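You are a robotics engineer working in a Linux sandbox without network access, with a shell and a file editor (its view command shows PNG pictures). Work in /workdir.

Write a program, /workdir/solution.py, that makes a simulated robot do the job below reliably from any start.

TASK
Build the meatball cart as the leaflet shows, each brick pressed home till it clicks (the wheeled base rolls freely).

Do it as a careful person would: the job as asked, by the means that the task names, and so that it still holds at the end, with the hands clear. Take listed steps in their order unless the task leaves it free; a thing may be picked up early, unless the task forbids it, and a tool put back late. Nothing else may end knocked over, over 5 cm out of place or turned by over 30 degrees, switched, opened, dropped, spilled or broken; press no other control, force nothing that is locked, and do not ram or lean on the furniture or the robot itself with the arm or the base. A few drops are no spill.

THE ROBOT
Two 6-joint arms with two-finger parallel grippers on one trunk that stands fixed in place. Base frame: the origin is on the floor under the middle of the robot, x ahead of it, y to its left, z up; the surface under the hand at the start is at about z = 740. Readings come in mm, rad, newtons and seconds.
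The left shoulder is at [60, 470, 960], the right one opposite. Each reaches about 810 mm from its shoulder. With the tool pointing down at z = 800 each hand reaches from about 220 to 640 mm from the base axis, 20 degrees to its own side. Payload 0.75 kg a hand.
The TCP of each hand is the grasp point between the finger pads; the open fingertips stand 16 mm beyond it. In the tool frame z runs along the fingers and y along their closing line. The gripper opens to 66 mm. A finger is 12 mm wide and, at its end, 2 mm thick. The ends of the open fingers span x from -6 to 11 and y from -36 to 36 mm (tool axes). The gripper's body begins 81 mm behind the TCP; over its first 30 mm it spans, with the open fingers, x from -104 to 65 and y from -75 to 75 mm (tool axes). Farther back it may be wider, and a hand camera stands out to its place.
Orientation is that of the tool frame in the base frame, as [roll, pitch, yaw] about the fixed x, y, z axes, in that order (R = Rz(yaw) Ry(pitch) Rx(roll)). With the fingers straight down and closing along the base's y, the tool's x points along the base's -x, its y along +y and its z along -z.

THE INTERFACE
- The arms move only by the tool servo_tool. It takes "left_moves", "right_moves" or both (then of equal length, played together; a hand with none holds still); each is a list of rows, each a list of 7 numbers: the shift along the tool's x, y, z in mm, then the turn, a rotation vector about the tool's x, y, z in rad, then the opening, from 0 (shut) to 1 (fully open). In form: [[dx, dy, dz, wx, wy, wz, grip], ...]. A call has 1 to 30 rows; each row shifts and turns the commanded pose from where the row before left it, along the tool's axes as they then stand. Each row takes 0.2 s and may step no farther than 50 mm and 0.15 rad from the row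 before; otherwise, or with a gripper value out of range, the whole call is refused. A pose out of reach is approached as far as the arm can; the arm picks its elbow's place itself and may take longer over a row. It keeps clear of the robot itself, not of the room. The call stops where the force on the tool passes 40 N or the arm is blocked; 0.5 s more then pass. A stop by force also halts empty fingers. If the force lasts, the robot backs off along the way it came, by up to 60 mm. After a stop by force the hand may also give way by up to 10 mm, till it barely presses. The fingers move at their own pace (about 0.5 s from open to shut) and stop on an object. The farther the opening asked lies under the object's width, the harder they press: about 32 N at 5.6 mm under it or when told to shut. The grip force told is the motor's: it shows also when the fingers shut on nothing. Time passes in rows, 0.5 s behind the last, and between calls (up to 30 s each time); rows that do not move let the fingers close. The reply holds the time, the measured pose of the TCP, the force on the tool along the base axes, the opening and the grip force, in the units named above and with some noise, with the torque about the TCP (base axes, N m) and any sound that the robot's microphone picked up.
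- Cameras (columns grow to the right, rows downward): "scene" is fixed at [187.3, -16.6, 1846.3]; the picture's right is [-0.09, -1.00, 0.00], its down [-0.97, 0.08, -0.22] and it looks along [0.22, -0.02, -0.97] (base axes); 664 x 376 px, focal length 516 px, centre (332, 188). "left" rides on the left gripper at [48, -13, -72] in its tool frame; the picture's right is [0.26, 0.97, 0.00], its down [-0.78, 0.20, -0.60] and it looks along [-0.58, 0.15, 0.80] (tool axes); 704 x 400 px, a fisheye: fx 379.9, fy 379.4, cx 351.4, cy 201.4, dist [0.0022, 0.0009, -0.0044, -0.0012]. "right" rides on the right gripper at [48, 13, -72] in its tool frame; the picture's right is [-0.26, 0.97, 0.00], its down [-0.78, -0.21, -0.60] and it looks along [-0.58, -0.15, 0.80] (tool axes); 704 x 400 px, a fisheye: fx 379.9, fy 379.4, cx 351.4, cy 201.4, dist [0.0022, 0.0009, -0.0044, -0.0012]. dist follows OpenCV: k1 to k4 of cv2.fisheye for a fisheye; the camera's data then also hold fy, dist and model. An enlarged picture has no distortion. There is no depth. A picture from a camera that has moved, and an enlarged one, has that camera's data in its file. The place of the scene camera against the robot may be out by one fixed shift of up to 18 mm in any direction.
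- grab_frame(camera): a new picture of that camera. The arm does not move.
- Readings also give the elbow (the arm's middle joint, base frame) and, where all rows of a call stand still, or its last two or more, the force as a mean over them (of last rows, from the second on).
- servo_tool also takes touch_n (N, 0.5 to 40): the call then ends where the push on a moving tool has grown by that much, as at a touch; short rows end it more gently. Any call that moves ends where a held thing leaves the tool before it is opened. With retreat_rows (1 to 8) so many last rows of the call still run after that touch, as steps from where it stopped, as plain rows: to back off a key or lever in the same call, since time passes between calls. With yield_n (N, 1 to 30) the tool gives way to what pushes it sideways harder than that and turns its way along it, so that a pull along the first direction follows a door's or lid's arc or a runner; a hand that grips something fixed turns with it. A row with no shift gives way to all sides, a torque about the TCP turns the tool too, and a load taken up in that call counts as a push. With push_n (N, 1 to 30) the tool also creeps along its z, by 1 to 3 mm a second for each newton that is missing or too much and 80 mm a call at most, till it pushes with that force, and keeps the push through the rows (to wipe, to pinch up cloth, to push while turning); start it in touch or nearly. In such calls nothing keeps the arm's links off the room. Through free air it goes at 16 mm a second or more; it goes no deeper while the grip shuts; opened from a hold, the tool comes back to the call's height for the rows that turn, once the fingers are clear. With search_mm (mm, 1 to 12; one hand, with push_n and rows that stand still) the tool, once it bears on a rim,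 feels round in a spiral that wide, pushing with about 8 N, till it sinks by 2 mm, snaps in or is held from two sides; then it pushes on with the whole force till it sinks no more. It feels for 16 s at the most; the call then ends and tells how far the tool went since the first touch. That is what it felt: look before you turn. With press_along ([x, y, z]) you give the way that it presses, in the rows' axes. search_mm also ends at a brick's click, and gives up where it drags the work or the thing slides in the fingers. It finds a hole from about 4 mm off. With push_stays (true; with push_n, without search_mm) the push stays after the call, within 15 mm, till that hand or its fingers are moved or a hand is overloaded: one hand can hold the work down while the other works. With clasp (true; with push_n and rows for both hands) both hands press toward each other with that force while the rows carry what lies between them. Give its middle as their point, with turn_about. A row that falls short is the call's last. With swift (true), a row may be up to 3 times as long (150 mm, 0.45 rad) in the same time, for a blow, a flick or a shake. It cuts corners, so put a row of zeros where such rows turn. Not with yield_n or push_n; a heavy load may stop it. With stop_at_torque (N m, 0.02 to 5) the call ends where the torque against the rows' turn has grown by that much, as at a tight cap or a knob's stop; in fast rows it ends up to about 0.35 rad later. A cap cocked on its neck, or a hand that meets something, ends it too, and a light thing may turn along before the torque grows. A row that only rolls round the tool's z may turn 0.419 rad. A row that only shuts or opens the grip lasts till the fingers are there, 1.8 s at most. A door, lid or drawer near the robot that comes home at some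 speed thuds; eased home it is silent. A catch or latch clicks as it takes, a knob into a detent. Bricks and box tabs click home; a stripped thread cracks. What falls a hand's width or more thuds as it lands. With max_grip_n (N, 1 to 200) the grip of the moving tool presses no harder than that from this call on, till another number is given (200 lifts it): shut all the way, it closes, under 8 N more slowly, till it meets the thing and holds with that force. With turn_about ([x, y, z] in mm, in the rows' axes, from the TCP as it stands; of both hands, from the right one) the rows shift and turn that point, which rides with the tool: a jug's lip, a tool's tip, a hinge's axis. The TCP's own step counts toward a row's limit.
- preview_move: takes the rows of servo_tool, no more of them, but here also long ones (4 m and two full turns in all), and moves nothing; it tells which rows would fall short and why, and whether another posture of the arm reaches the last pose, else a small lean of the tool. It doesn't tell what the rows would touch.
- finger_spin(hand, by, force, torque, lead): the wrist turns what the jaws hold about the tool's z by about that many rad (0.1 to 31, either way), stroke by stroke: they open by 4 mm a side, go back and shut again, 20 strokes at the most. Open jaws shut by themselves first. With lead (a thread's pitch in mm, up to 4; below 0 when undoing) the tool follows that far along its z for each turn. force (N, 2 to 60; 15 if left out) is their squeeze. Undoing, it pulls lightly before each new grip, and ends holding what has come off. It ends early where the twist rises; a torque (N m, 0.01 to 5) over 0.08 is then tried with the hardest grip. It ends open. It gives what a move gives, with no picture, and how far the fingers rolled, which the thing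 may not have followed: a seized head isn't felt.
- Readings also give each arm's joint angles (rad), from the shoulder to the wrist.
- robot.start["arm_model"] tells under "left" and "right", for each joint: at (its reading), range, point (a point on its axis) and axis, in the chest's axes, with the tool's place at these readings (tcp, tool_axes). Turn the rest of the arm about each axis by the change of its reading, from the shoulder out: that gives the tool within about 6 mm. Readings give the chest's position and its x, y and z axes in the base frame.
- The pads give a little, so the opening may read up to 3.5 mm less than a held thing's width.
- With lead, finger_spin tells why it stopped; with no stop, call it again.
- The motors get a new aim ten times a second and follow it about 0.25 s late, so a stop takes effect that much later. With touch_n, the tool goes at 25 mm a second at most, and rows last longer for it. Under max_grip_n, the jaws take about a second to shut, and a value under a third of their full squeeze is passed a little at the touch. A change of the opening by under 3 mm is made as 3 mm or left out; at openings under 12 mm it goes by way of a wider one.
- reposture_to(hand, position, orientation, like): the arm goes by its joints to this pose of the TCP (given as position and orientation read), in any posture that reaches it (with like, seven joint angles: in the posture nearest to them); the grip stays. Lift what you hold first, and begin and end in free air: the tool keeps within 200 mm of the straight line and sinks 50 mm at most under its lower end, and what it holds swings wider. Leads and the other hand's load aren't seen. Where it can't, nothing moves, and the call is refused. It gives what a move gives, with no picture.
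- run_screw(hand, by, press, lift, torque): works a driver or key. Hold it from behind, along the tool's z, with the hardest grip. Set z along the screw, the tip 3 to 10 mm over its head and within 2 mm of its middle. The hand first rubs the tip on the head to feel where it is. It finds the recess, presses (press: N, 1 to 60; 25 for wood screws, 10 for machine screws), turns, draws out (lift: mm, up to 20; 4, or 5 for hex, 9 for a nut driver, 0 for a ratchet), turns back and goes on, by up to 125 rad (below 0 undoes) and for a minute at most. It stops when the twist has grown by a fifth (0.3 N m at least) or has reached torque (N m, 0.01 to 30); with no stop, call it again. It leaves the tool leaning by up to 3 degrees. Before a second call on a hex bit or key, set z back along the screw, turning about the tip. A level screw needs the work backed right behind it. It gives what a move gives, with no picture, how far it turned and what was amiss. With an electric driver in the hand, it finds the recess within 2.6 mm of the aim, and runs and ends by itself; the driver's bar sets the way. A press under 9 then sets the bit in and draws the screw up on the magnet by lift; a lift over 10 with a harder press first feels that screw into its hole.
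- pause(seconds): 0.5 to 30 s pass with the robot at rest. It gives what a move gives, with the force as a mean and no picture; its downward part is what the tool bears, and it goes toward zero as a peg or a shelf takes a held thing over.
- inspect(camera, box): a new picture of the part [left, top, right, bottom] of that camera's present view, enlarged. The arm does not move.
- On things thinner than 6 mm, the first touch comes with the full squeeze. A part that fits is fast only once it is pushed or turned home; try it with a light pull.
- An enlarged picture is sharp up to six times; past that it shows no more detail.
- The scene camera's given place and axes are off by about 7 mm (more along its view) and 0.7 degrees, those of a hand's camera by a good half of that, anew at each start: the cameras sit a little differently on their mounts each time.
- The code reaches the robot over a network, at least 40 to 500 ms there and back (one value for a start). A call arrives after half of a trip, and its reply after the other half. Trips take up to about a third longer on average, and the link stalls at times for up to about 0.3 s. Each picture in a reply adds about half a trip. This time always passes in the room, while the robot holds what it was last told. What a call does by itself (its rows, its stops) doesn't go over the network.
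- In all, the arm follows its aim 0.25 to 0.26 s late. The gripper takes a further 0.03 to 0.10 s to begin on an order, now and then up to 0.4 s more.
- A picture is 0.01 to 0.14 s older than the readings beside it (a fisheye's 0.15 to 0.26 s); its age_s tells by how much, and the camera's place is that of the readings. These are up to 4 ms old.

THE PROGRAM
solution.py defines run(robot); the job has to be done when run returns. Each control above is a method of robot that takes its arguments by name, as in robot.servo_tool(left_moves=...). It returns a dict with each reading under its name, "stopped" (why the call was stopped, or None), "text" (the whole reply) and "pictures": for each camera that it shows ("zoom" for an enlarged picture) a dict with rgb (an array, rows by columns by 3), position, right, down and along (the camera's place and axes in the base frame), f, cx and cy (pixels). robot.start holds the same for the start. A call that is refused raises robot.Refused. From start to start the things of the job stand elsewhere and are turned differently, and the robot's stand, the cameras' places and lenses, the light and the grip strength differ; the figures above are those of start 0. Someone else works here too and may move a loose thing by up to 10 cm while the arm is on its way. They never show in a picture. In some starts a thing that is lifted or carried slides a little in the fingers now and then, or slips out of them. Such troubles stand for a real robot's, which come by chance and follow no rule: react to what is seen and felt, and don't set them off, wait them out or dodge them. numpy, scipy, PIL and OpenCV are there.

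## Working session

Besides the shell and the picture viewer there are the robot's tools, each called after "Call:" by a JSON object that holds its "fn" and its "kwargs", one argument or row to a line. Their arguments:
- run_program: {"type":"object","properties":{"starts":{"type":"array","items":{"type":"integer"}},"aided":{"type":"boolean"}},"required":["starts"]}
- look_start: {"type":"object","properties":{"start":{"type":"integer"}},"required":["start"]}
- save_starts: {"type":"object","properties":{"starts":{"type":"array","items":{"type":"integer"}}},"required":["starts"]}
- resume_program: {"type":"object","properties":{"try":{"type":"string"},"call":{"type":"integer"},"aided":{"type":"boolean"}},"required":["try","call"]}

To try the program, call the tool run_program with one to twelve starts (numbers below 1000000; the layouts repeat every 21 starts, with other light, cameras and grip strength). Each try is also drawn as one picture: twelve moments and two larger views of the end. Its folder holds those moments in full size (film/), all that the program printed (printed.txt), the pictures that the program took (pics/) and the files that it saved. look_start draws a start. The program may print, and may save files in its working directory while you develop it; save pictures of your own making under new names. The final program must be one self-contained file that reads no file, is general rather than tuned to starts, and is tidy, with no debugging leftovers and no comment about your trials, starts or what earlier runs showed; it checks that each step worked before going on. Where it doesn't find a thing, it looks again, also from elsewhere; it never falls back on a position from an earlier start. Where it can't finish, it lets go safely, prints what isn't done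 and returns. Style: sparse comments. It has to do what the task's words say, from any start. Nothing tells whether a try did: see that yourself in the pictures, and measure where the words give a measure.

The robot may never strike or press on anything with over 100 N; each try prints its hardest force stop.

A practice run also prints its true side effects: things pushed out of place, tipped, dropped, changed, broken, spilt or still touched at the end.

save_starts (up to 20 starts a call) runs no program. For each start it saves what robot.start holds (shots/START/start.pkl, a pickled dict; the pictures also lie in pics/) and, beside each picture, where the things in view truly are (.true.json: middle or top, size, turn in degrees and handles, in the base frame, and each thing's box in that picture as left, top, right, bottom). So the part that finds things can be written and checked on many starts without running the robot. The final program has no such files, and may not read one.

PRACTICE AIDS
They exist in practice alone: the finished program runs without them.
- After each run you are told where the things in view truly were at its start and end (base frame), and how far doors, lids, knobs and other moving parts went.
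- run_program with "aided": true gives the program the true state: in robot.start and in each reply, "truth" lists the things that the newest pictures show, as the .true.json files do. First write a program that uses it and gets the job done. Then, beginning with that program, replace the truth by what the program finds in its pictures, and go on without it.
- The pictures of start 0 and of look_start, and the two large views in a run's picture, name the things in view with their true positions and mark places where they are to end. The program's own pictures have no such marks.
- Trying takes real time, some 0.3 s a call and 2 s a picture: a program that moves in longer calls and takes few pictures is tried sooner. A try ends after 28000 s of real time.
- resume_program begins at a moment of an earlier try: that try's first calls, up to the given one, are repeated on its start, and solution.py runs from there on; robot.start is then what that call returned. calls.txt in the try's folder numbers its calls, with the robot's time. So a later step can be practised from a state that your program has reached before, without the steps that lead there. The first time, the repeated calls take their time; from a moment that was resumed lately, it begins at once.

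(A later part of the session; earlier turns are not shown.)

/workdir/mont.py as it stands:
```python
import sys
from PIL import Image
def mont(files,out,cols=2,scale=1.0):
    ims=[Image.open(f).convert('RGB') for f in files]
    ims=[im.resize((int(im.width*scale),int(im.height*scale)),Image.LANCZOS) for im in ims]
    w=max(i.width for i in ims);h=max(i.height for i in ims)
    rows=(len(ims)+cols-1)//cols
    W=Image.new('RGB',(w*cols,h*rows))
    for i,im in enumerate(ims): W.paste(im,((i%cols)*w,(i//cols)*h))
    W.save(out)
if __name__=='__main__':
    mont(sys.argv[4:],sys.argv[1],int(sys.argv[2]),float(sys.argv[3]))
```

View /tmp/a.png

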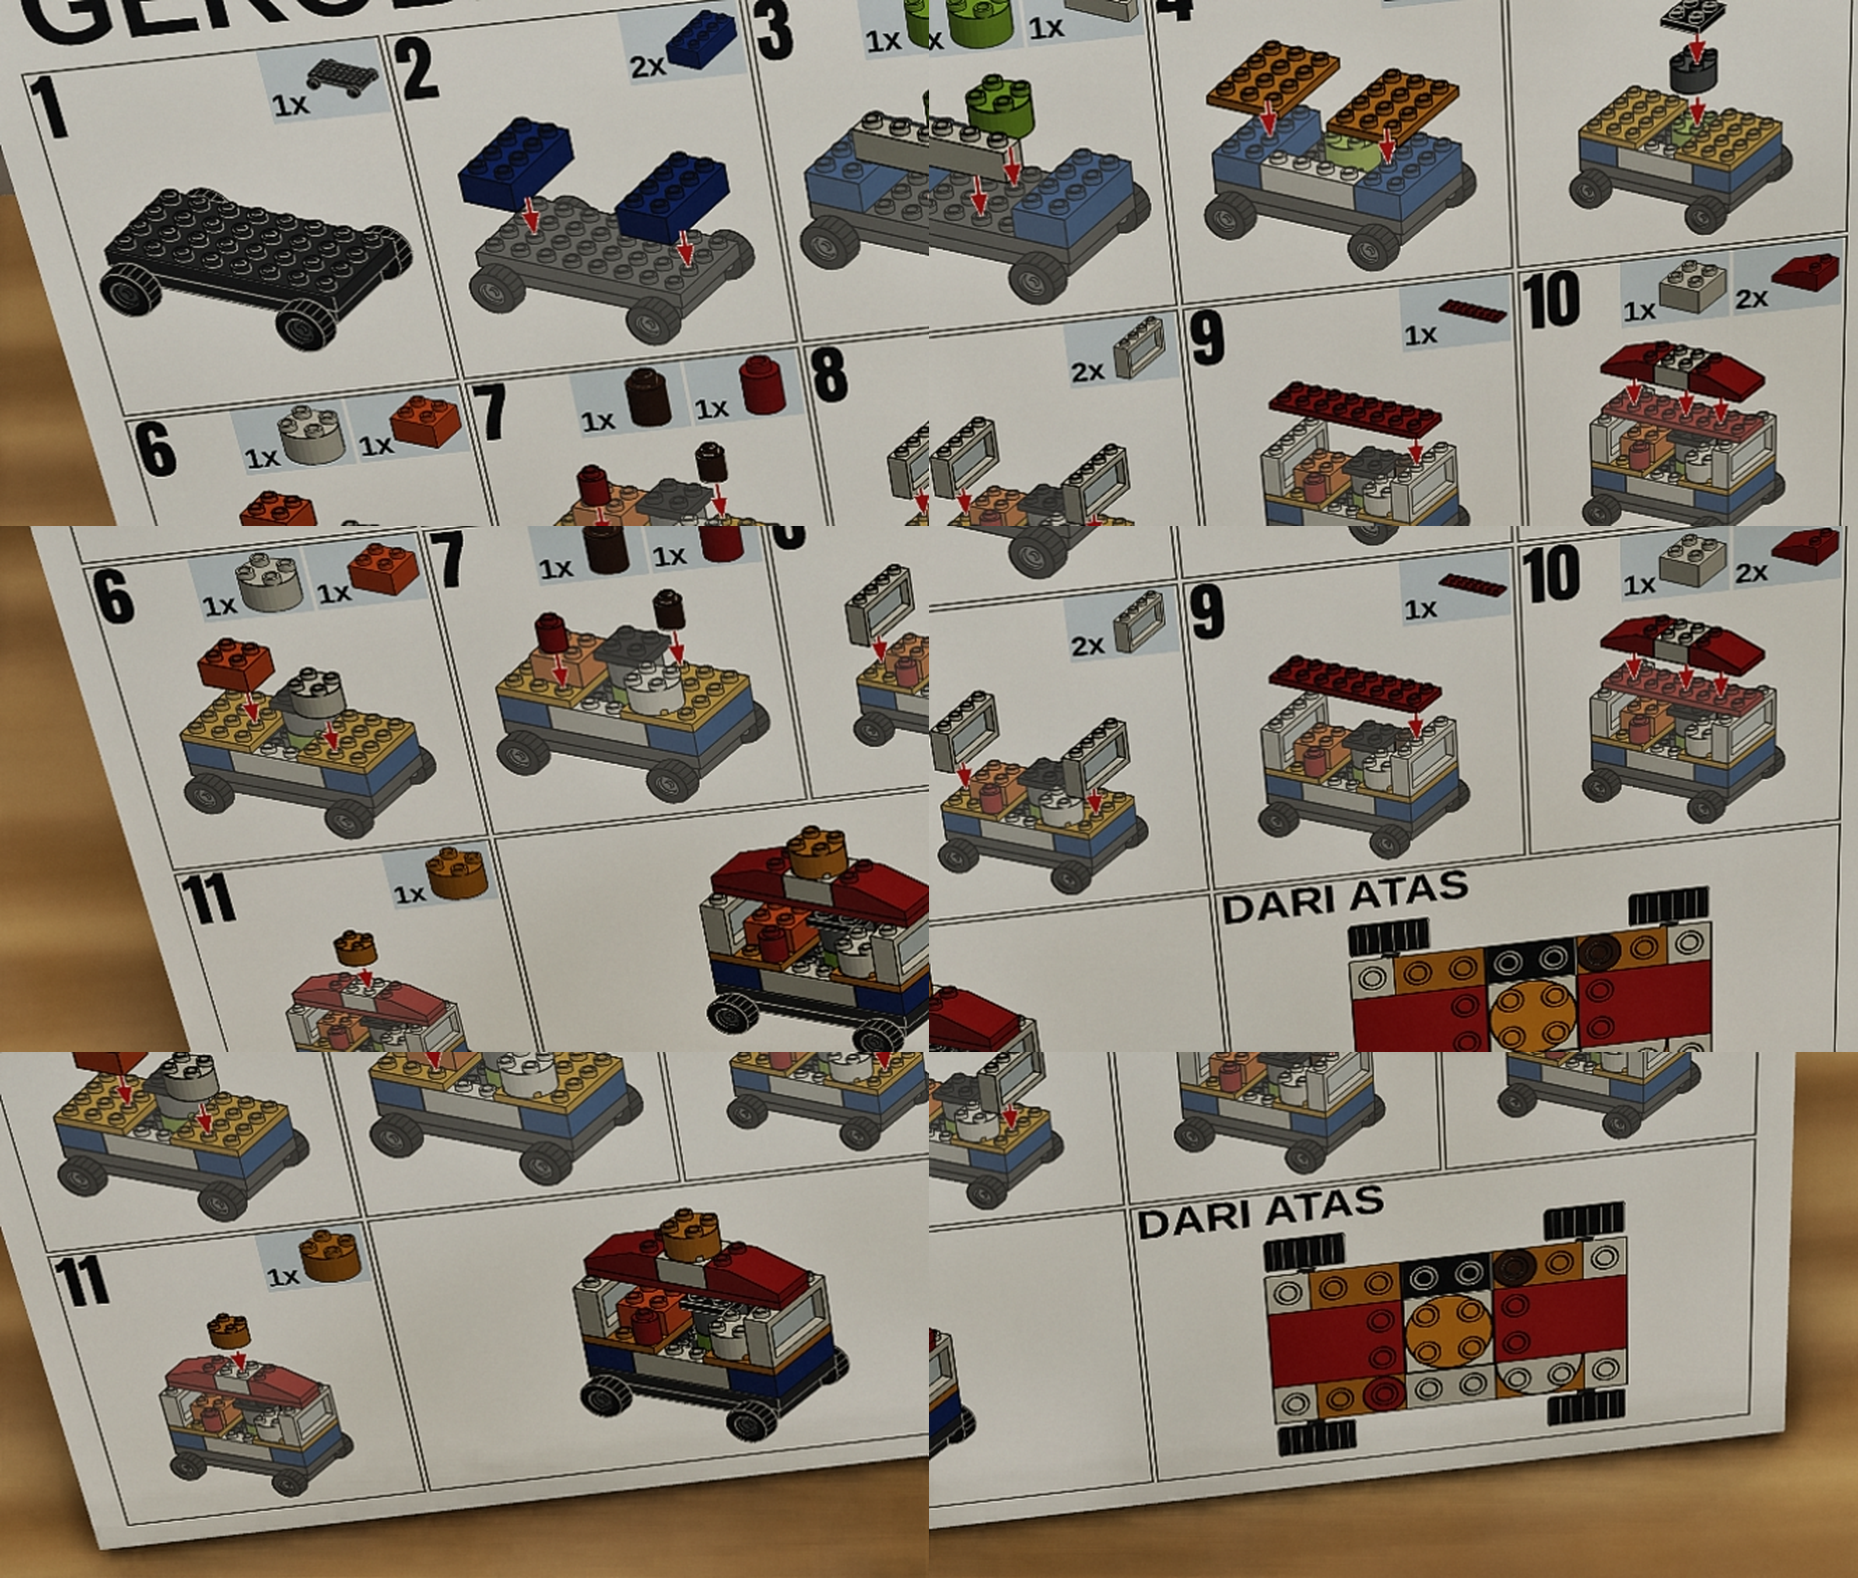

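```bash
cd /workdir; cat > solution.py <<'E'
import numpy as np, pickle, time, os
from scipy.spatial.transform import Rotation as Rot
def Rof(r,h): return Rot.from_euler('xyz',r[h+'_orientation']).as_matrix()
def down(yaw): return Rot.from_euler('xyz',[np.pi,0,np.pi+yaw]).as_matrix()
def run(robot):
    print(os.getcwd(), os.listdir('.'), os.cpu_count())
    h='right'
    r=robot.start
    cmd=[np.array(r[h+'_position']),Rof(r,h)]
    def go(p,R,g=1,still=0,**k):
        p=np.array(p,float)
        w=Rot.from_matrix(cmd[1].T@R).as_rotvec()
        n=int(max(1,np.ceil(np.linalg.norm(p-cmd[0])/45),np.ceil(np.linalg.norm(w)/0.14)))
        rows=[];Rc=cmd[1]
        for i in range(n):
            rows.append([*(Rc.T@(p-cmd[0])/n),*(w/n),g]);Rc=Rc@Rot.from_rotvec(w/n).as_matrix()
        rows+=[[0,0,0,0,0,0,g]]*still
        t=time.time()
        r=robot.servo_tool(**{h+'_moves':[[float(x) for x in a] for a in rows]},**k)
        cmd[0]=p;cmd[1]=R
        print('go',p,'err',np.round(np.array(r[h+'_position'])-p,1),np.round(np.degrees(Rot.from_matrix(Rof(r,h)@R.T).as_rotvec()),2),'F',r[h+'_contact_force'],'t',r['time'],'real',round(time.time()-t,2),list(r.get('pictures',{})),r['stopped'])
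        return r
    r=go([380,-245,950],down(0)); print(r['text']); print(r.keys())
    r=go([380,-245,880],down(0))
    r=go([380,-245,880],down(0),still=3)
    for i in range(4): r=go([381+i,-245,880],down(0))
    for i in range(4): r=go([383-i,-245,880],down(0))
    for i in range(3): r=go([380,-244+i,880],down(0))
    for i in range(3): r=go([380,-242,879-i],down(0))
    r=go([307,-173,840],down(0))
    t=time.time();r=robot.grab_frame(camera='right');print(time.time()-t,r['text'])
    r=go([307,-173,800],down(np.pi/2))
    t=time.time();r=robot.grab_frame(camera='right');print(time.time()-t)
    t=time.time();r=robot.inspect(camera='right',box=[176,50,528,250]);print(time.time()-t,r['text'],{k:(v if k!='rgb' else v.shape) for k,v in r['pictures']['zoom'].items()})
    r=go([307,-173,800],down(np.pi/2),g=0,still=3)
    r=robot.grab_frame(camera='right')
    r=go([307,-173,850],down(np.pi/2),g=1,still=3)
    r=go([450,-40,850],down(np.pi/4),g=1,still=3)
    r=robot.grab_frame(camera='right')
    r=robot.inspect(camera='right',box=[176,100,528,300])
    r=robot.grab_frame(camera='scene')
    print(robot.preview_move(right_moves=[[-200,0,0,0,0,0,1]]))
E
```

```text
(no output)
```

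Call:
{"fn": "run_program", "kwargs": {
  "starts": [0],
  "aided": true
}}

```text
start 0: the program ran to its end; ended at 25 s after 30 calls; force stops 0; side effects: none; picture: runs/004_start0/film.png
truly, at the start (base frame, mm): dark grey wheeled base middle [520.0, -4.0, 758.0], turned 179.0 degrees; blue two-by-four brick middle [307.0, -173.0, 752.0], turned -87.0 degrees; blue two-by-four brick middle [415.0, 317.0, 752.0], turned -3.0 degrees; white one-by-four brick middle [276.0, 293.0, 752.0], turned 94.0 degrees; light green round brick middle [440.0, -232.0, 752.0], turned 150.0 degrees; yellow three-by-four building plate middle [220.0, -361.0, 745.0], turned 111.0 degrees; yellow three-by-four building plate middle [567.0, 137.0, 745.0], turned 76.0 degrees; grey round brick middle [434.0, -513.0, 752.0], turned -97.0 degrees; black two-by-two building plate middle [462.0, -144.0, 745.0], turned 84.0 degrees; orange two-by-two brick middle [320.0, -81.0, 752.0], turned 88.0 degrees; white round brick middle [218.0, -99.0, 752.0], turned 33.0 degrees; red round brick middle [263.0, 174.0, 752.0], turned 104.0 degrees; brown round brick middle [407.0, -73.0, 752.0], turned 11.0 degrees; white one-by-four window frame middle [406.0, 93.0, 761.0], turned -110.0 degrees; white one-by-four window frame middle [503.0, -220.0, 761.0], turned -121.0 degrees; red two-by-eight building plate middle [352.0, -298.0, 745.0], turned -4.0 degrees
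truly, at the end (base frame, mm): dark grey wheeled base middle [520.0, -4.0, 758.0], turned 179.0 degrees; blue two-by-four brick middle [307.0, -173.0, 752.0], turned -87.0 degrees; blue two-by-four brick middle [415.0, 317.0, 752.0], turned -3.0 degrees; white one-by-four brick middle [276.0, 293.0, 752.0], turned 94.0 degrees; light green round brick middle [440.0, -232.0, 752.0], turned 150.0 degrees; yellow three-by-four building plate middle [220.0, -361.0, 745.0], turned 111.0 degrees; yellow three-by-four building plate middle [567.0, 137.0, 745.0], turned 76.0 degrees; grey round brick middle [434.0, -513.0, 752.0], turned -97.0 degrees; black two-by-two building plate middle [462.0, -144.0, 745.0], turned 84.0 degrees; orange two-by-two brick middle [320.0, -81.0, 752.0], turned 88.0 degrees; white round brick middle [218.0, -99.0, 752.0], turned 33.0 degrees; red round brick middle [263.0, 174.0, 752.0], turned 104.0 degrees; brown round brick middle [407.0, -73.0, 752.0], turned 11.0 degrees; white one-by-four window frame middle [406.0, 93.0, 761.0], turned -110.0 degrees; white one-by-four window frame middle [503.0, -220.0, 761.0], turned -121.0 degrees; red two-by-eight building plate middle [352.0, -298.0, 745.0], turned -4.0 degrees
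'truth': [{'name': 'dark grey wheeled base', 'centre': [520.0, -4.0, 758.0], 'size': [128.0, 90.0, 36.0], 'yaw': 179.0, 'tilt': 0, 'foot_top_z': [740.0, 776.0]}, {'name': 'blue two-by-four brick', 'centre': [307.0, -173.0, 752.0], 'size': [64.0, 32.0, 23.0], 'yaw': -87.0, 'tilt': 0, 'foot_top_z': [740.0, 763.0]}, {'name': 'blue two-by-four brick', 'centre': [415.0, 317.0, 752.0], 'size': [64.0, 32.0, 23.0], 'yaw': -3.0, 'tilt': 0, 'foot_top_z': [740.0, 763.0]}, {'name': 'white one-by-four brick', 'centre': [276.0, 293.0, 752.0], 'size': [64.0, 16.0, 23.0], 'yaw': 94.0, 'tilt': 0, 'foot_top_z': [740.0, 763.0]}, {'name': 'light green round brick', 'centre': [440.0, -232.0, 752.0], 'size': [32.0, 32.0, 23.0], 'yaw': 150.0, 'tilt': 0, 'foot_top_z': [740.0, 763.0]}, {'name': 'yellow three-by-four building plate', 'centre': [220.0, -361.0, 745.0], 'size': [64.0, 48.0, 11.0], 'yaw': 111.0, 'tilt': 0, 'foot_top_z': [740.0, 751.0]}, {'name': 'yellow three-by-four building plate', 'centre': [567.0, 137.0, 745.0], 'size': [64.0, 48.0, 11.0], 'yaw': 76.0, 'tilt': 0, 'foot_top_z': [740.0, 751.0]}, {'name': 'grey round brick', 'centre': [434.0, -513.0, 752.0], 'size': [32.0, 32.0, 23.0], 'yaw': -97.0, 'tilt': 0, 'foot_top_z': [740.0, 763.0]}, {'name': 'black two-by-two building plate', 'centre': [462.0, -144.0, 745.0], 'size': [32.0, 32.0, 11.0], 'yaw': 84.0, 'tilt': 0, 'foot_top_z': [740.0, 751.0]}, {'name': 'orange two-by-two brick', 'centre': [320.0, -81.0, 752.0], 'size': [32.0, 32.0, 23.0], 'yaw': 88.0, 'tilt': 0, 'foot_top_z': [740.0, 763.0]}, {'name': 'white round brick', 'centre': [218.0, -99.0, 752.0], 'size': [32.0, 32.0, 23.0], 'yaw': 33.0, 'tilt': 0, 'foot_top_z': [740.0, 763.0]}, {'name': 'red round brick', 'centre': [263.0, 174.0, 752.0], 'size': [16.0, 16.0, 23.0], 'yaw':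 104.0, 'tilt': 0, 'foot_top_z': [740.0, 763.0]}, {'name': 'brown round brick', 'centre': [407.0, -73.0, 752.0], 'size': [16.0, 16.0, 23.0], 'yaw': 11.0, 'tilt': 0, 'foot_top_z': [740.0, 763.0]}, {'name': 'white one-by-four window frame', 'centre': [406.0, 93.0, 761.0], 'size': [64.0, 16.0, 43.0], 'yaw': -110.0, 'tilt': 0, 'foot_top_z': [740.0, 783.0]}, {'name': 'white one-by-four window frame', 'centre': [503.0, -220.0, 761.0], 'size': [64.0, 16.0, 43.0], 'yaw': -121.0, 'tilt': 0, 'foot_top_z': [740.0, 783.0]}, {'name': 'red two-by-eight building plate', 'centre': [352.0, -298.0, 745.0], 'size': [128.0, 32.0, 11.0], 'yaw': -4.0, 'tilt': 0, 'foot_top_z': [740.0, 751.0]}], 'pictures': {}}
```

```bash
cd /workdir; cut -c1-600 runs/004_start0/printed.txt; ls runs/004_start0/pics
```

```text
/workdir/runs/004_start0 ['.link', 'solution.py', 'printed.txt', 'pics'] 2
go [ 380. -245.  950.] err [0.9 0.6 5.8] [ 0.09 -0.23  0.09] F [0.5, 0.7, 5.0] t 1.0 real 0.73 [] None
time: 1.0
left_position: [276.0, 84.5, 1049.9]
left_orientation: [3.127, -0.009, 3.138]
left_contact_force: [0.3, -1.1, 0.5]
left_wrist_torque: [-0.03, -0.1, 0.0]
left_opening: 65.9
left_grip_force: 0.1
left_joint angles: [1.059, 0.302, 0.0, 1.199, 0.002, 1.658, 1.056]
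left_elbow: [130.9, 342.9, 1229.1]
right_position: [380.9, -244.4, 955.8]
right_orientation: [3.14, 0.004, -3.14]
right_contact_force: [0.5, 0.7, 5.0]
right_wrist_torque: [-0.14, 0.17, -0.04]
right_opening: 65.9
right_grip_force: 0.1
right_joint angles: [0.614, 0.157, 0.0, 1.724, -0.002, 1.257, 0.611]
right_elbow: [147.1, -409.0, 1247.0]
right joints allow a turn about the tool's z of: [2.443, -3.665]
chest position: [0.1, -0.0, 960.0]
chest axes: [[1.0, 0.0, 0.0], [0.0, 1.0, 0.0], [0.0, 0.0, 1.0]]
dict_keys(['stopped', 'text', 'time', 'left_position', 'left_orientation', 'left_contact_force', 'left_wrist_torque', 'left_opening', 'left_grip_force', 'left_joint angles', 'left_elbow', 'right_position', 'right_orientation', 'right_contact_force', 'right_wrist_torque', 'right_opening', 'right_grip_force', 'right_joint angles', 'right_elbow', "right joints allow a turn about the tool's z of", 'chest position', 'chest axes', 'truth', 'pictures'])
go [ 380. -245.  880.] err [1.2 0.9 5.8] [ 0.21 -0.4   0.09] F [0.6, 1.5, 4.4] t 1.9 real 0.71 [] None
go [ 380. -245.  880.] err [1.1 0.7 5. ] [ 0.21 -0.4   0.09] F [0.6, 0.5, 3.8] t 3.3 real 0.91 [] None
go [ 381. -245.  880.] err [0.  0.9 3.9] [ 0.09 -0.29  0.09] F [0.5, 0.9, 3.8] t 4.1 real 0.53 [] None
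go [ 382. -245.  880.] err [-1.1  0.8  3.7] [ 0.09 -0.29  0.21] F [-3.6, -1.8, 2.0] t 4.9 real 0.54 [] None
go [ 383. -245.  880.] err [-2.3  0.6  1.9] [ 0.02 -0.11  0.21] F [-6.8, -3.8, 0.4] t 5.7 real 0.54 [] None
go [ 384. -245.  880.] err [-1.9  0.   1.9] [ 0.02 -0.11  0.21] F [-9.4, -5.7, -1.5] t 6.5 real 0.67 [] None
go [ 383. -245.  880.] err [-0.8  0.   1.9] [ 0.02 -0.11  0.21] F [-2.0, -1.9, 0.5] t 7.3 real 0.53 [] None
go [ 382. -245.  880.] err [0.2 0.  1.9] [ 0.02 -0.11  0.21] F [-2.9, -1.7, 1.4] t 8.1 real 0.55 [] None
go [ 381. -245.  880.] err [1.2 0.  1.8] [ 0.02 -0.11  0.21] F [0.0, 1.4, 1.1] t 8.8 real 0.55 [] None
go [ 380. -245.  880.] err [ 2.1 -0.1  1.8] [ 0.02 -0.11  0.21] F [4.0, 1.3, 1.5] t 9.6 real 0.53 [] None
go [ 380. -244.  880.] err [ 2.1 -1.1  1.7] [ 0.02 -0.11  0.09] F [1.4, -0.6, 1.9] t 10.4 real 0.54 [] None
go [ 380. -243.  880.] err [ 1.7 -1.4  1.6] [ 0.02 -0.11  0.09] F [-0.4, -0.6, 1.0] t 11.2 real 0.54 [] None
go [ 380. -242.  880.] err [ 0.7 -1.1  1.5] [ 0.02 -0.11  0.09] F [-3.4, -2.1, 0.8] t 12.0 real 0.67 [] None
go [ 380. -242.  879.] err [ 0.7 -1.1  2.5] [ 0.02 -0.11  0.09] F [-0.1, -1.0, 2.3] t 12.8 real 0.55 [] None
go [ 380. -242.  878.] err [ 1.  -0.8  3.5] [ 0.02 -0.17  0.09] F [-0.4, 0.0, 3.9] t 13.5 real 0.56 [] None
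go [ 380. -242.  877.] err [ 1.3 -0.5  3.6] [ 0.09 -0.17  0.09] F [-1.2, -1.7, 3.6] t 14.3 real 0.56 [] None
go [ 307. -173.  840.] err [2.4 1.  5.5] [ 0.32 -0.4   0.21] F [1.3, 2.2, 4.3] t 15.5 real 0.91 [] None
0.8905565738677979 taken
go [ 307. -173.  800.] err [3.1 2.2 5.7] [ 0.51 -0.61 -0.3 ] F [1.5, 1.8, 4.2] t 18.6 real 2.6 [] None
1.0314712524414062
0.7851159572601318 1.75 times; it has an f, cx and cy of its own {'position': array([ 296.2, -219.7,  877.8]), 'right': array([-0.9654,  0.2605, -0.0087]), 'down': array([0.2022, 0.7696, 0.6057]), 'along': array([ 0.1644,  0.583 , -0.7957]), 'f': 663.4, 'cx': 350.5, 'cy': 457.5, 'age_s': 0.226, 'rgb': (704, 704, 3)}
go [ 307. -173.  800.] err [2.7 1.4 4.3] [ 0.29 -0.61 -0.07] F [1.3, 2.4, 3.6] t 20.7 real 1.48 [] None
go [ 307. -173.  850.] err [-1.  -3.4 -6.4] [-0.97  0.49 -0.02] F [-0.6, -0.1, -7.3] t 22.4 real 1.1 [] None
go [450. -40. 850.] err [0.1 0.2 1.9] [-0.31 -0.15  0.41] F [-16.0, -17.8, -1.5] t 24.8 real 1.55 [] None
{'stopped': None, 'text': 'right hand would fall short: row 1 (row 1: the arm is stretched; short by 184.0 mm and 0.0 rad; no clear posture reaches the last pose from here)', 'right hand would fall short': 'row 1 (row 1: the arm is stretched; short by 184.0 mm and 0.0 rad; no clear posture reaches the last pose from here)', 'truth': [{'name': 'dark grey wheeled base', 'centre': [520.0, -4.0, 758.0], 'size': [128.0, 90.0, 36.0], 'yaw': 179.0, 'tilt': 0, 'foot_top_z': [740.0, 776.0]}, {'name': 'blue two-by-four brick', 'centre': [307.0, -173.0, 752.0], 'size': [64.0, 32.0, 23.0], 'yaw': -87.0, '
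000_left.json
000_left.png
000_right.json
000_right.png
000_scene.json
000_scene.png
021_right.json
021_right.png
024_right.json
024_right.png
025_zoom.json
025_zoom.png
027_right.json
027_right.png
031_right.json
031_right.png
032_zoom.json
032_zoom.png
033_scene.json
033_scene.png
```

```bash
cd /workdir; P=runs/004_start0/pics; python3 mont.py /tmp/a.png 2 1.2 $P/021_right.png $P/024_right.png $P/027_right.png $P/031_right.png; python3 mont.py /tmp/b.png 2 1.2 $P/025_zoom.png $P/032_zoom.png
```

```text
(no output)
```

View /tmp/a.png

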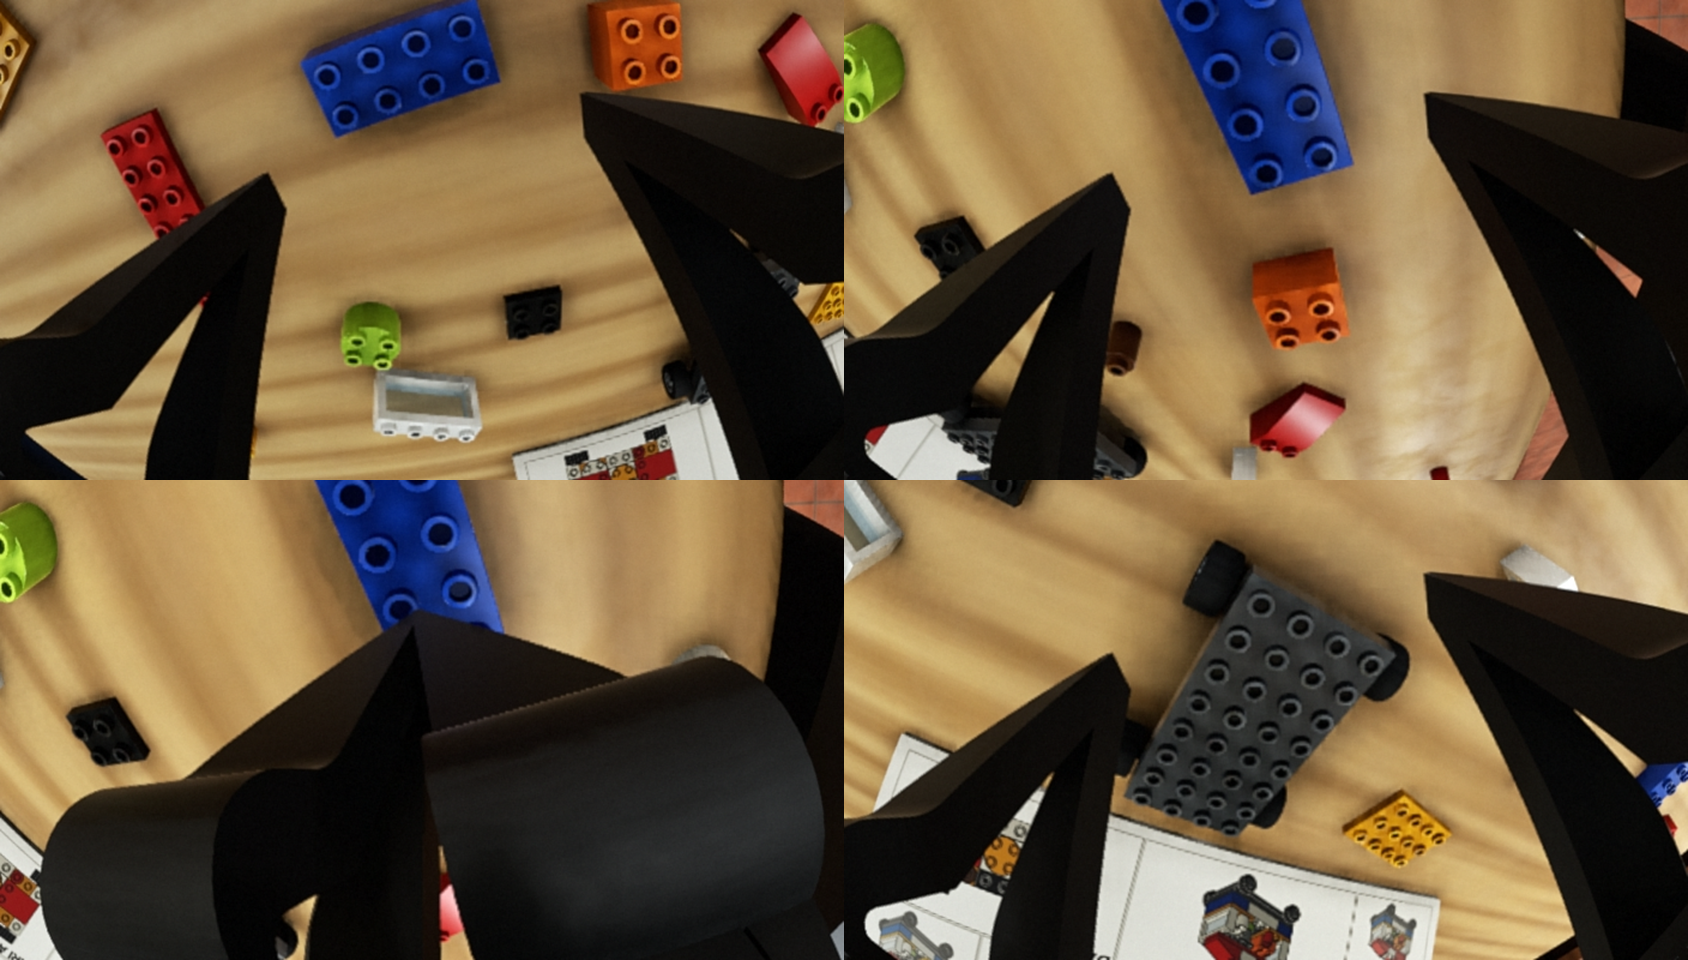

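View /tmp/b.png

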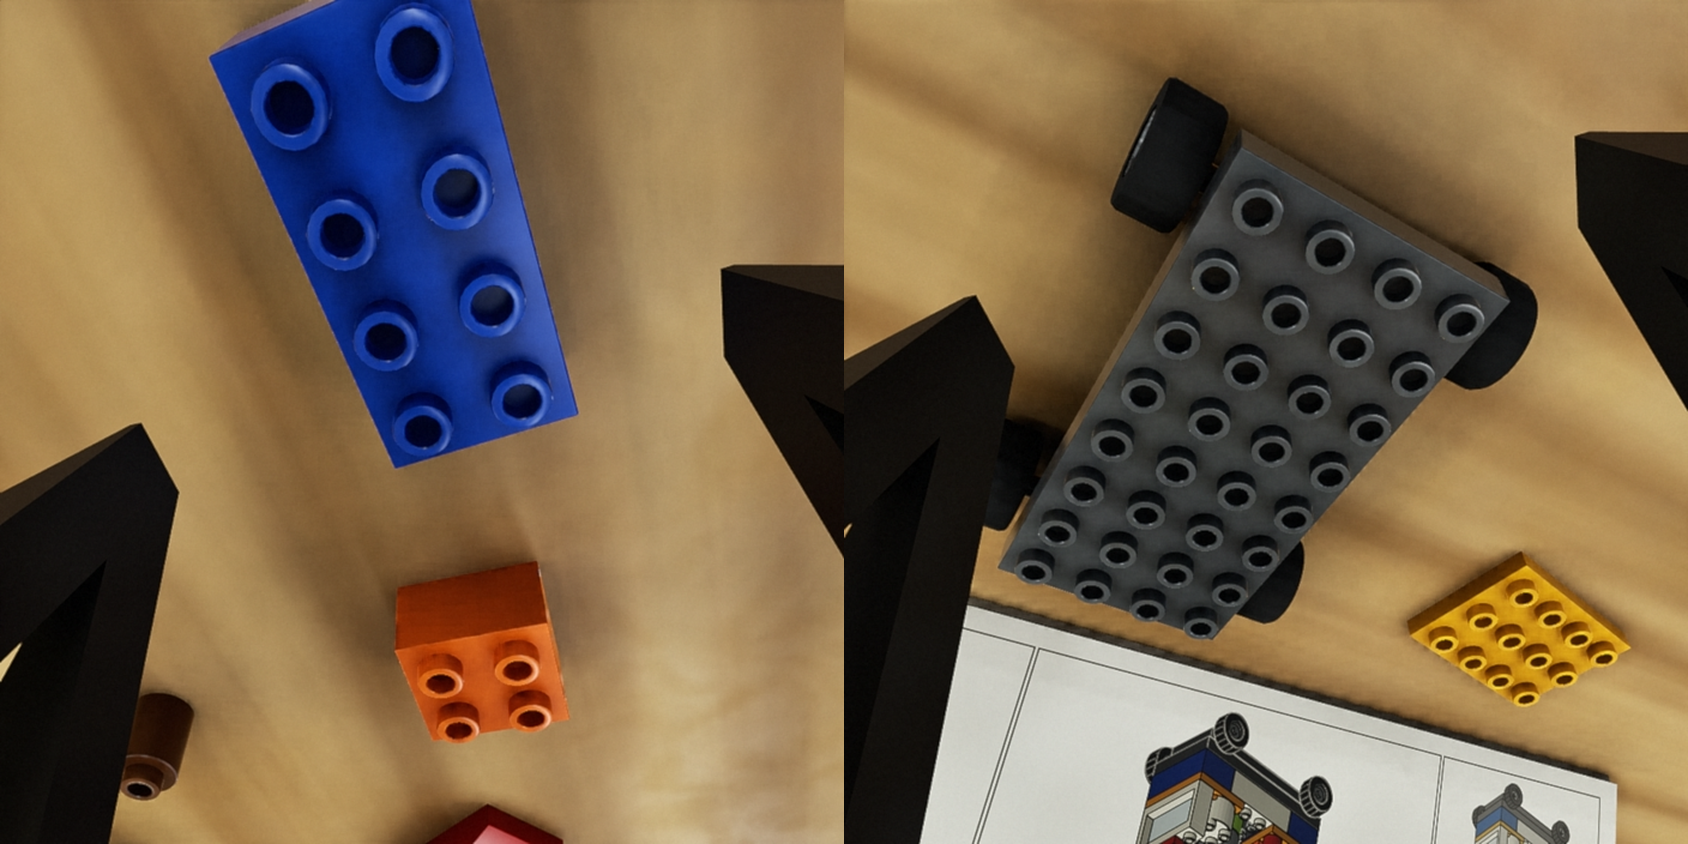

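```bash
mkdir -p /workdir/dev; cd /workdir; cat > dev/xlib.py <<'E'
import numpy as np, pickle, time, os
from scipy.spatial.transform import Rotation as Rot
def rv(w): return Rot.from_rotvec(w).as_matrix()
def logr(R): return Rot.from_matrix(R).as_rotvec()
def T_(R,p):
    T=np.eye(4);T[:3,:3]=R;T[:3,3]=p;return T
def inv(T): return T_(T[:3,:3].T,-T[:3,:3].T@T[:3,3])
def Rof(r,h): return Rot.from_euler('xyz',r[h+'_orientation']).as_matrix()
def Tof(r,h): return T_(Rof(r,h),r[h+'_position'])
def down(yaw): return Rot.from_euler('xyz',[np.pi,0,np.pi+yaw]).as_matrix()
J=[0,1,3,4,5,6]
class Kin:
    def __init__(s,start,h):
        m=start['arm_model'][h]; c=np.array(start['chest position'])
        s.q0=np.array(m['at'])[J]; s.ax=np.array(m['axis'])[J]; s.ax/=np.linalg.norm(s.ax,axis=1)[:,None]
        s.pt=np.array(m['point'])[J]+c; s.rng=np.array(m['range'])[J]
        U,_,V=np.linalg.svd(np.array(m['tool_axes']).T)
        s.T0=T_(U@V,np.array(m['tcp'])+c)
    def fk(s,q,jac=False):
        T=np.eye(4);A=[];P=[]
        for a,p,d in zip(s.ax,s.pt,q-s.q0):
            A.append(T[:3,:3]@a);P.append(T[:3,:3]@p+T[:3,3])
            R=rv(a*d);T=T@T_(R,p-R@p)
        T=T@s.T0
        if not jac: return T
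        A=np.array(A);P=np.array(P)
        return T,np.vstack([np.cross(A,T[:3,3]-P).T,A.T]),A,P
    def ik(s,T,q):
        q=np.array(q,float)
        for i in range(60):
            X,Jm,_,_=s.fk(q,True)
            e=np.r_[T[:3,3]-X[:3,3],logr(T[:3,:3]@X[:3,:3].T)]
            if np.abs(e*[1,1,1,300,300,300]).max()<1e-4:break
            d=np.linalg.solve(Jm,e); q+=d/max(1,np.abs(d).max()/0.3)
        return q
class Log:
    def __init__(s,robot):
        s.robot=robot;s.r=robot.start;s.log=[]
        s.cmd={h:Tof(s.r,h) for h in('left','right')};s.g={'left':1,'right':1}
        s.kin={h:Kin(s.r,h) for h in s.cmd}
    def q(s,h): return np.array(s.r[h+'_joint angles'])[J]
    def path(s,h,Ts,g=None,**k):
        if g is not None:s.g[h]=g
        rows=[]
        for T in Ts:
            D=inv(s.cmd[h])@T
            rows.append([float(x) for x in [*D[:3,3],*logr(D[:3,:3]),s.g[h]]]);s.cmd[h]=T
        for i in range(0,len(rows),30):
            r=s.r=s.robot.servo_tool(**{h+'_moves':rows[i:i+30]},**k)
            if r['stopped']:print('STOP',r['stopped']);break
        s.log.append(dict(kind='move',h=h,cmd=s.cmd[h].copy(),r={a:b for a,b in r.items() if a not in('pictures',)}))
        return r
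    def go(s,h,p,R,g=None,still=0,step=45,**k):
        A=s.cmd[h];p=np.array(p,float);w=logr(A[:3,:3].T@R)
        n=int(max(1,np.ceil(np.linalg.norm(p-A[:3,3])/step),np.ceil(np.linalg.norm(w)/0.14)))
        Ts=[T_(A[:3,:3]@rv(w*t),A[:3,3]+(p-A[:3,3])*t) for t in np.arange(1,n+1)/n]
        r=s.path(h,Ts+[Ts[-1]]*still,g,**k)
        print(h,'go',np.round(p,1),'err',np.round(np.array(r[h+'_position'])-p,1),np.round(np.degrees(logr(Rof(r,h)@R.T)),2),'F',r[h+'_contact_force'],'t',r['time'],r['stopped'])
        return r
    def pic(s,cam,box=None,tag=''):
        r=s.robot.grab_frame(camera=cam) if box is None else s.robot.inspect(camera=cam,box=box)
        p=list(r['pictures'].values())[0]
        s.log.append(dict(kind='pic',cam=cam,box=box,tag=tag,pic=p,r={a:b for a,b in s.r.items() if a!='pictures'}))
        return p
    def save(s): pickle.dump(dict(log=s.log,start={a:b for a,b in s.robot.start.items()}),open('log.pkl','wb'))
E
cat > solution.py <<'E'
import sys; sys.path.insert(0,'/workdir/dev')
from xlib import *
def run(robot):
    L=Log(robot)
    try: main(L)
    finally: L.save()
def main(L):
    L.pic('left',[0,0,704,400],'full'); L.pic('right',[0,0,704,400],'full')
    L.pic('right',[150,20,560,250],'tips');L.pic('left',[150,20,560,250],'tips')
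    # side views of the right gripper
    L.go('left',[300,230,900],down(-np.pi/2))
    L.go('right',[330,-40,900],down(0))
    R=rv([-0.75,0,0])@down(-np.pi/2)
    L.go('left',[330,130,880],R)
    for yaw in (0,np.pi/2):
        for g in (1,0.5,0):
            L.go('right',[330,-40,900],down(yaw),g=g,still=2)
            L.pic('left',[200,50,500,350],f'side {yaw} {g}')
    for g in (0.1,0.25,0.5,0.73,1):
        L.go('right',[330,-40,900],down(np.pi/2),g=g,still=2)
        L.pic('right',[150,0,550,400],f'own {g}')
    L.go('left',[300,300,950],down(0))
    # views of the base from many poses
    rng=np.random.default_rng(0)
    for yaw in (0,0.5,1.0,1.5):
        for k in range(4):
            d=np.array([np.cos(yaw),np.sin(yaw),0])
            t=rng.uniform(0.1,0.45)
            R=rv(np.array([0.72,-0.69,0])*t+rng.normal(0,0.06,3))@down(yaw)
            look=R@np.array([-0.45,-0.12,0.88])
            c=np.array([520,-4,770])-look*rng.uniform(150,200)
            p=c-R@np.array([48,13,-72])
            L.go('right',p,R,still=1)
            L.pic('right',[150,0,550,400],'base')
    L.go('right',[380,-245,880],down(0))
    # joint friction
    k=L.kin['right']
    for P in ([380,-245,880],[300,0,850]):
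        L.go('right',P,down(0.8))
        q=k.ik(L.cmd['right'],L.q('right'))
        for j in range(6):
            for d in (0.004,0.008,0.012,0.016,0.024,0.016,0.012,0.008,0.004,0,-0.004,-0.012,0):
                dq=np.zeros(6);dq[j]=d*(1 if j<3 else 2)
                L.path('right',[k.fk(q+dq)])
E
```

```text
(no output)
```

Call:
{"fn": "run_program", "kwargs": {
  "starts": [0]
}}

```text
start 0: the program ran to its end; ended at 184 s after 221 calls; force stops 0; side effects: none; picture: runs/005_start0/film.png
truly, at the start (base frame, mm): dark grey wheeled base middle [520.0, -4.0, 758.0], turned 179.0 degrees; blue two-by-four brick middle [307.0, -173.0, 752.0], turned -87.0 degrees; blue two-by-four brick middle [415.0, 317.0, 752.0], turned -3.0 degrees; white one-by-four brick middle [276.0, 293.0, 752.0], turned 94.0 degrees; light green round brick middle [440.0, -232.0, 752.0], turned 150.0 degrees; yellow three-by-four building plate middle [220.0, -361.0, 745.0], turned 111.0 degrees; yellow three-by-four building plate middle [567.0, 137.0, 745.0], turned 76.0 degrees; grey round brick middle [434.0, -513.0, 752.0], turned -97.0 degrees; black two-by-two building plate middle [462.0, -144.0, 745.0], turned 84.0 degrees; orange two-by-two brick middle [320.0, -81.0, 752.0], turned 88.0 degrees; white round brick middle [218.0, -99.0, 752.0], turned 33.0 degrees; red round brick middle [263.0, 174.0, 752.0], turned 104.0 degrees; brown round brick middle [407.0, -73.0, 752.0], turned 11.0 degrees; white one-by-four window frame middle [406.0, 93.0, 761.0], turned -110.0 degrees; white one-by-four window frame middle [503.0, -220.0, 761.0], turned -121.0 degrees; red two-by-eight building plate middle [352.0, -298.0, 745.0], turned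 -4.0 degrees
truly, at the end (base frame, mm): dark grey wheeled base middle [520.0, -4.0, 758.0], turned 179.0 degrees; blue two-by-four brick middle [307.0, -173.0, 752.0], turned -87.0 degrees; blue two-by-four brick middle [415.0, 317.0, 752.0], turned -3.0 degrees; white one-by-four brick middle [276.0, 293.0, 752.0], turned 94.0 degrees; light green round brick middle [440.0, -232.0, 752.0], turned 150.0 degrees; yellow three-by-four building plate middle [220.0, -361.0, 745.0], turned 111.0 degrees; yellow three-by-four building plate middle [567.0, 137.0, 745.0], turned 76.0 degrees; grey round brick middle [434.0, -513.0, 752.0], turned -97.0 degrees; black two-by-two building plate middle [462.0, -144.0, 745.0], turned 84.0 degrees; orange two-by-two brick middle [320.0, -81.0, 752.0], turned 88.0 degrees; white round brick middle [218.0, -99.0, 752.0], turned 33.0 degrees; red round brick middle [263.0, 174.0, 752.0], turned 104.0 degrees; brown round brick middle [407.0, -73.0, 752.0], turned 11.0 degrees; white one-by-four window frame middle [406.0, 93.0, 761.0], turned -110.0 degrees; white one-by-four window frame middle [503.0, -220.0, 761.0], turned -121.0 degrees; red two-by-eight building plate middle [352.0, -298.0, 745.0], turned -4.0 degrees
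  -0.18] F [-1.4, -0.2, 1.4] t 20.1 None
right go [330. -40. 900.] err [ 0.8 -1.2  0.8] [-0.57 -0.2  -0.18] F [-0.4, -1.5, 1.6] t 21.6 None
right go [330. -40. 900.] err [ 1.1 -1.   0.5] [-0.57 -0.2  -0.18] F [-0.4, -2.1, 1.6] t 23.1 None
right go [330. -40. 900.] err [ 1.1 -1.   0.4] [-0.57 -0.2  -0.18] F [-0.5, -0.7, 3.2] t 24.7 None
right go [330. -40. 900.] err [ 1.1 -1.   0.2] [-0.57 -0.2  -0.18] F [-2.3, -1.0, 1.7] t 26.3 None
left go [300. 300. 950.] err [-3.2 -0.8 -4.3] [-0.32  0.69 -0.32] F [0.0, 0.0, -5.9] t 29.6 None
right go [465.2 -15.1 857.1] err [-2.4 -1.1  0.5] [-0.51  0.04  0.25] F [-9.0, -10.5, 1.4] t 32.8 None
right go [457.  -27.4 856.4] err [ -0.8  -1.3 -13.9] [-1.56  0.75  0.1 ] F [13.8, 14.5, -3.8] t 34.1 None
right go [450.6 -17.1 839.8] err [1.5 0.6 3.1] [-0.13 -0.11  0.09] F [2.8, 3.6, 3.4] t 35.5 None
right go [480.9  -3.7 844.5] err [ -2.   -1.6 -12. ] [-1.14  0.68 -0.13] F [7.9, 9.7, -1.9] t 37.2 None
right go [477.2 -26.7 850.1] err [ -5.1  -5.7 -22.8] [-2.44  1.75 -0.19] F [3.3, 4.3, -5.4] t 38.9 None
right go [467.3 -21.7 847.5] err [ -2.   -0.6 -15.7] [-1.4   0.88  0.27] F [16.7, 19.6, -4.0] t 40.0 None
right go [470.4 -31.1 839. ] err [  0.2  -3.4 -15. ] [-1.39  0.76 -0.11] F [14.9, 14.8, -5.1] t 41.2 None
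right go [481.9 -20.6 839.4] err [ 1.6 -1.8  0.4] [-0.13 -0.09 -0.3 ] F [-15.5, -18.7, 1.2] t 42.5 None
right go [491.  -47.  834.3] err [ -1.8  -1.5 -14.5] [-1.2   1.08 -0.29] F [17.5, 15.2, -4.7] t 44.2 None
right go [481.5 -67.6 843.3] err [ -1.   -1.4 -13.2] [-1.36  1.06  0.25] F [14.8, 12.6, -4.8] t 45.6 None
right go [482.6 -37.8 831.9] err [-1.3  0.7  0.3] [-0.21  0.28  0.4 ] F [-11.6, -13.1, 1.2] t 46.9 None
right go [499.2 -25.5 828.7] err [ 0.8  0.1 -0.4] [-0.51  0.05  0.23] F [-0.6, -1.9, 1.6] t 48.2 None
right go [506.1 -36.7 839.4] err [-0.6  1.7  0.9] [-0.14  0.18  0.1 ] F [-8.1, -7.5, 2.1] t 50.0 None
right go [505.1 -45.7 822.2] err [ 0.3 -1.5 -3.1] [-0.44 -0.13  0.12] F [-8.3, -7.3, -1.2] t 51.4 None
right go [496.2 -54.  838.3] err [ -2.9  -4.4 -18.5] [-1.37  1.34 -0.01] F [2.1, 1.3, -7.3] t 52.5 None
right go [490.3 -53.5 833.7] err [ -0.7  -2.  -13.7] [-1.02  1.26  0.18] F [14.9, 14.7, -4.8] t 53.7 None
right go [ 380. -245.  880.] err [ 1.8  1.8 -4. ] [-0.38 -0.06  0.61] F [8.8, 6.5, -3.5] t 56.6 None
right go [ 380. -245.  880.] err [ 0.4  0.9 -3.9] [-0.31  0.43 -0.14] F [4.7, 4.2, -4.4] t 58.4 None
right go [300.   0. 850.] err [ 0.3 -2.  -1.1] [-0.5  -0.36  0.26] F [-7.0, -13.0, 0.0] t 122.4 None
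```

```bash
cd /workdir; P=runs/005_start0/pics; ls $P | grep png | tr '\n' ' '; F=($P/*_zoom.png); python3 mont.py /tmp/a.png 3 0.85 ${F[@]:0:6};  python3 mont.py /tmp/b.png 3 0.85 ${F[@]:6:9}
```

```text
000_left.png 000_right.png 000_scene.png 001_zoom.png 002_zoom.png 003_zoom.png 004_zoom.png 010_zoom.png 012_zoom.png 015_zoom.png 017_zoom.png 020_zoom.png 022_zoom.png 024_zoom.png 026_zoom.png 029_zoom.png 031_zoom.png 033_zoom.png 037_zoom.png 039_zoom.png 042_zoom.png 044_zoom.png 046_zoom.png 048_zoom.png 051_zoom.png 053_zoom.png 055_zoom.png 057_zoom.png 060_zoom.png 062_zoom.png 064_zoom.png 066_zoom.png 069_zoom.png 071_zoom.png 
```

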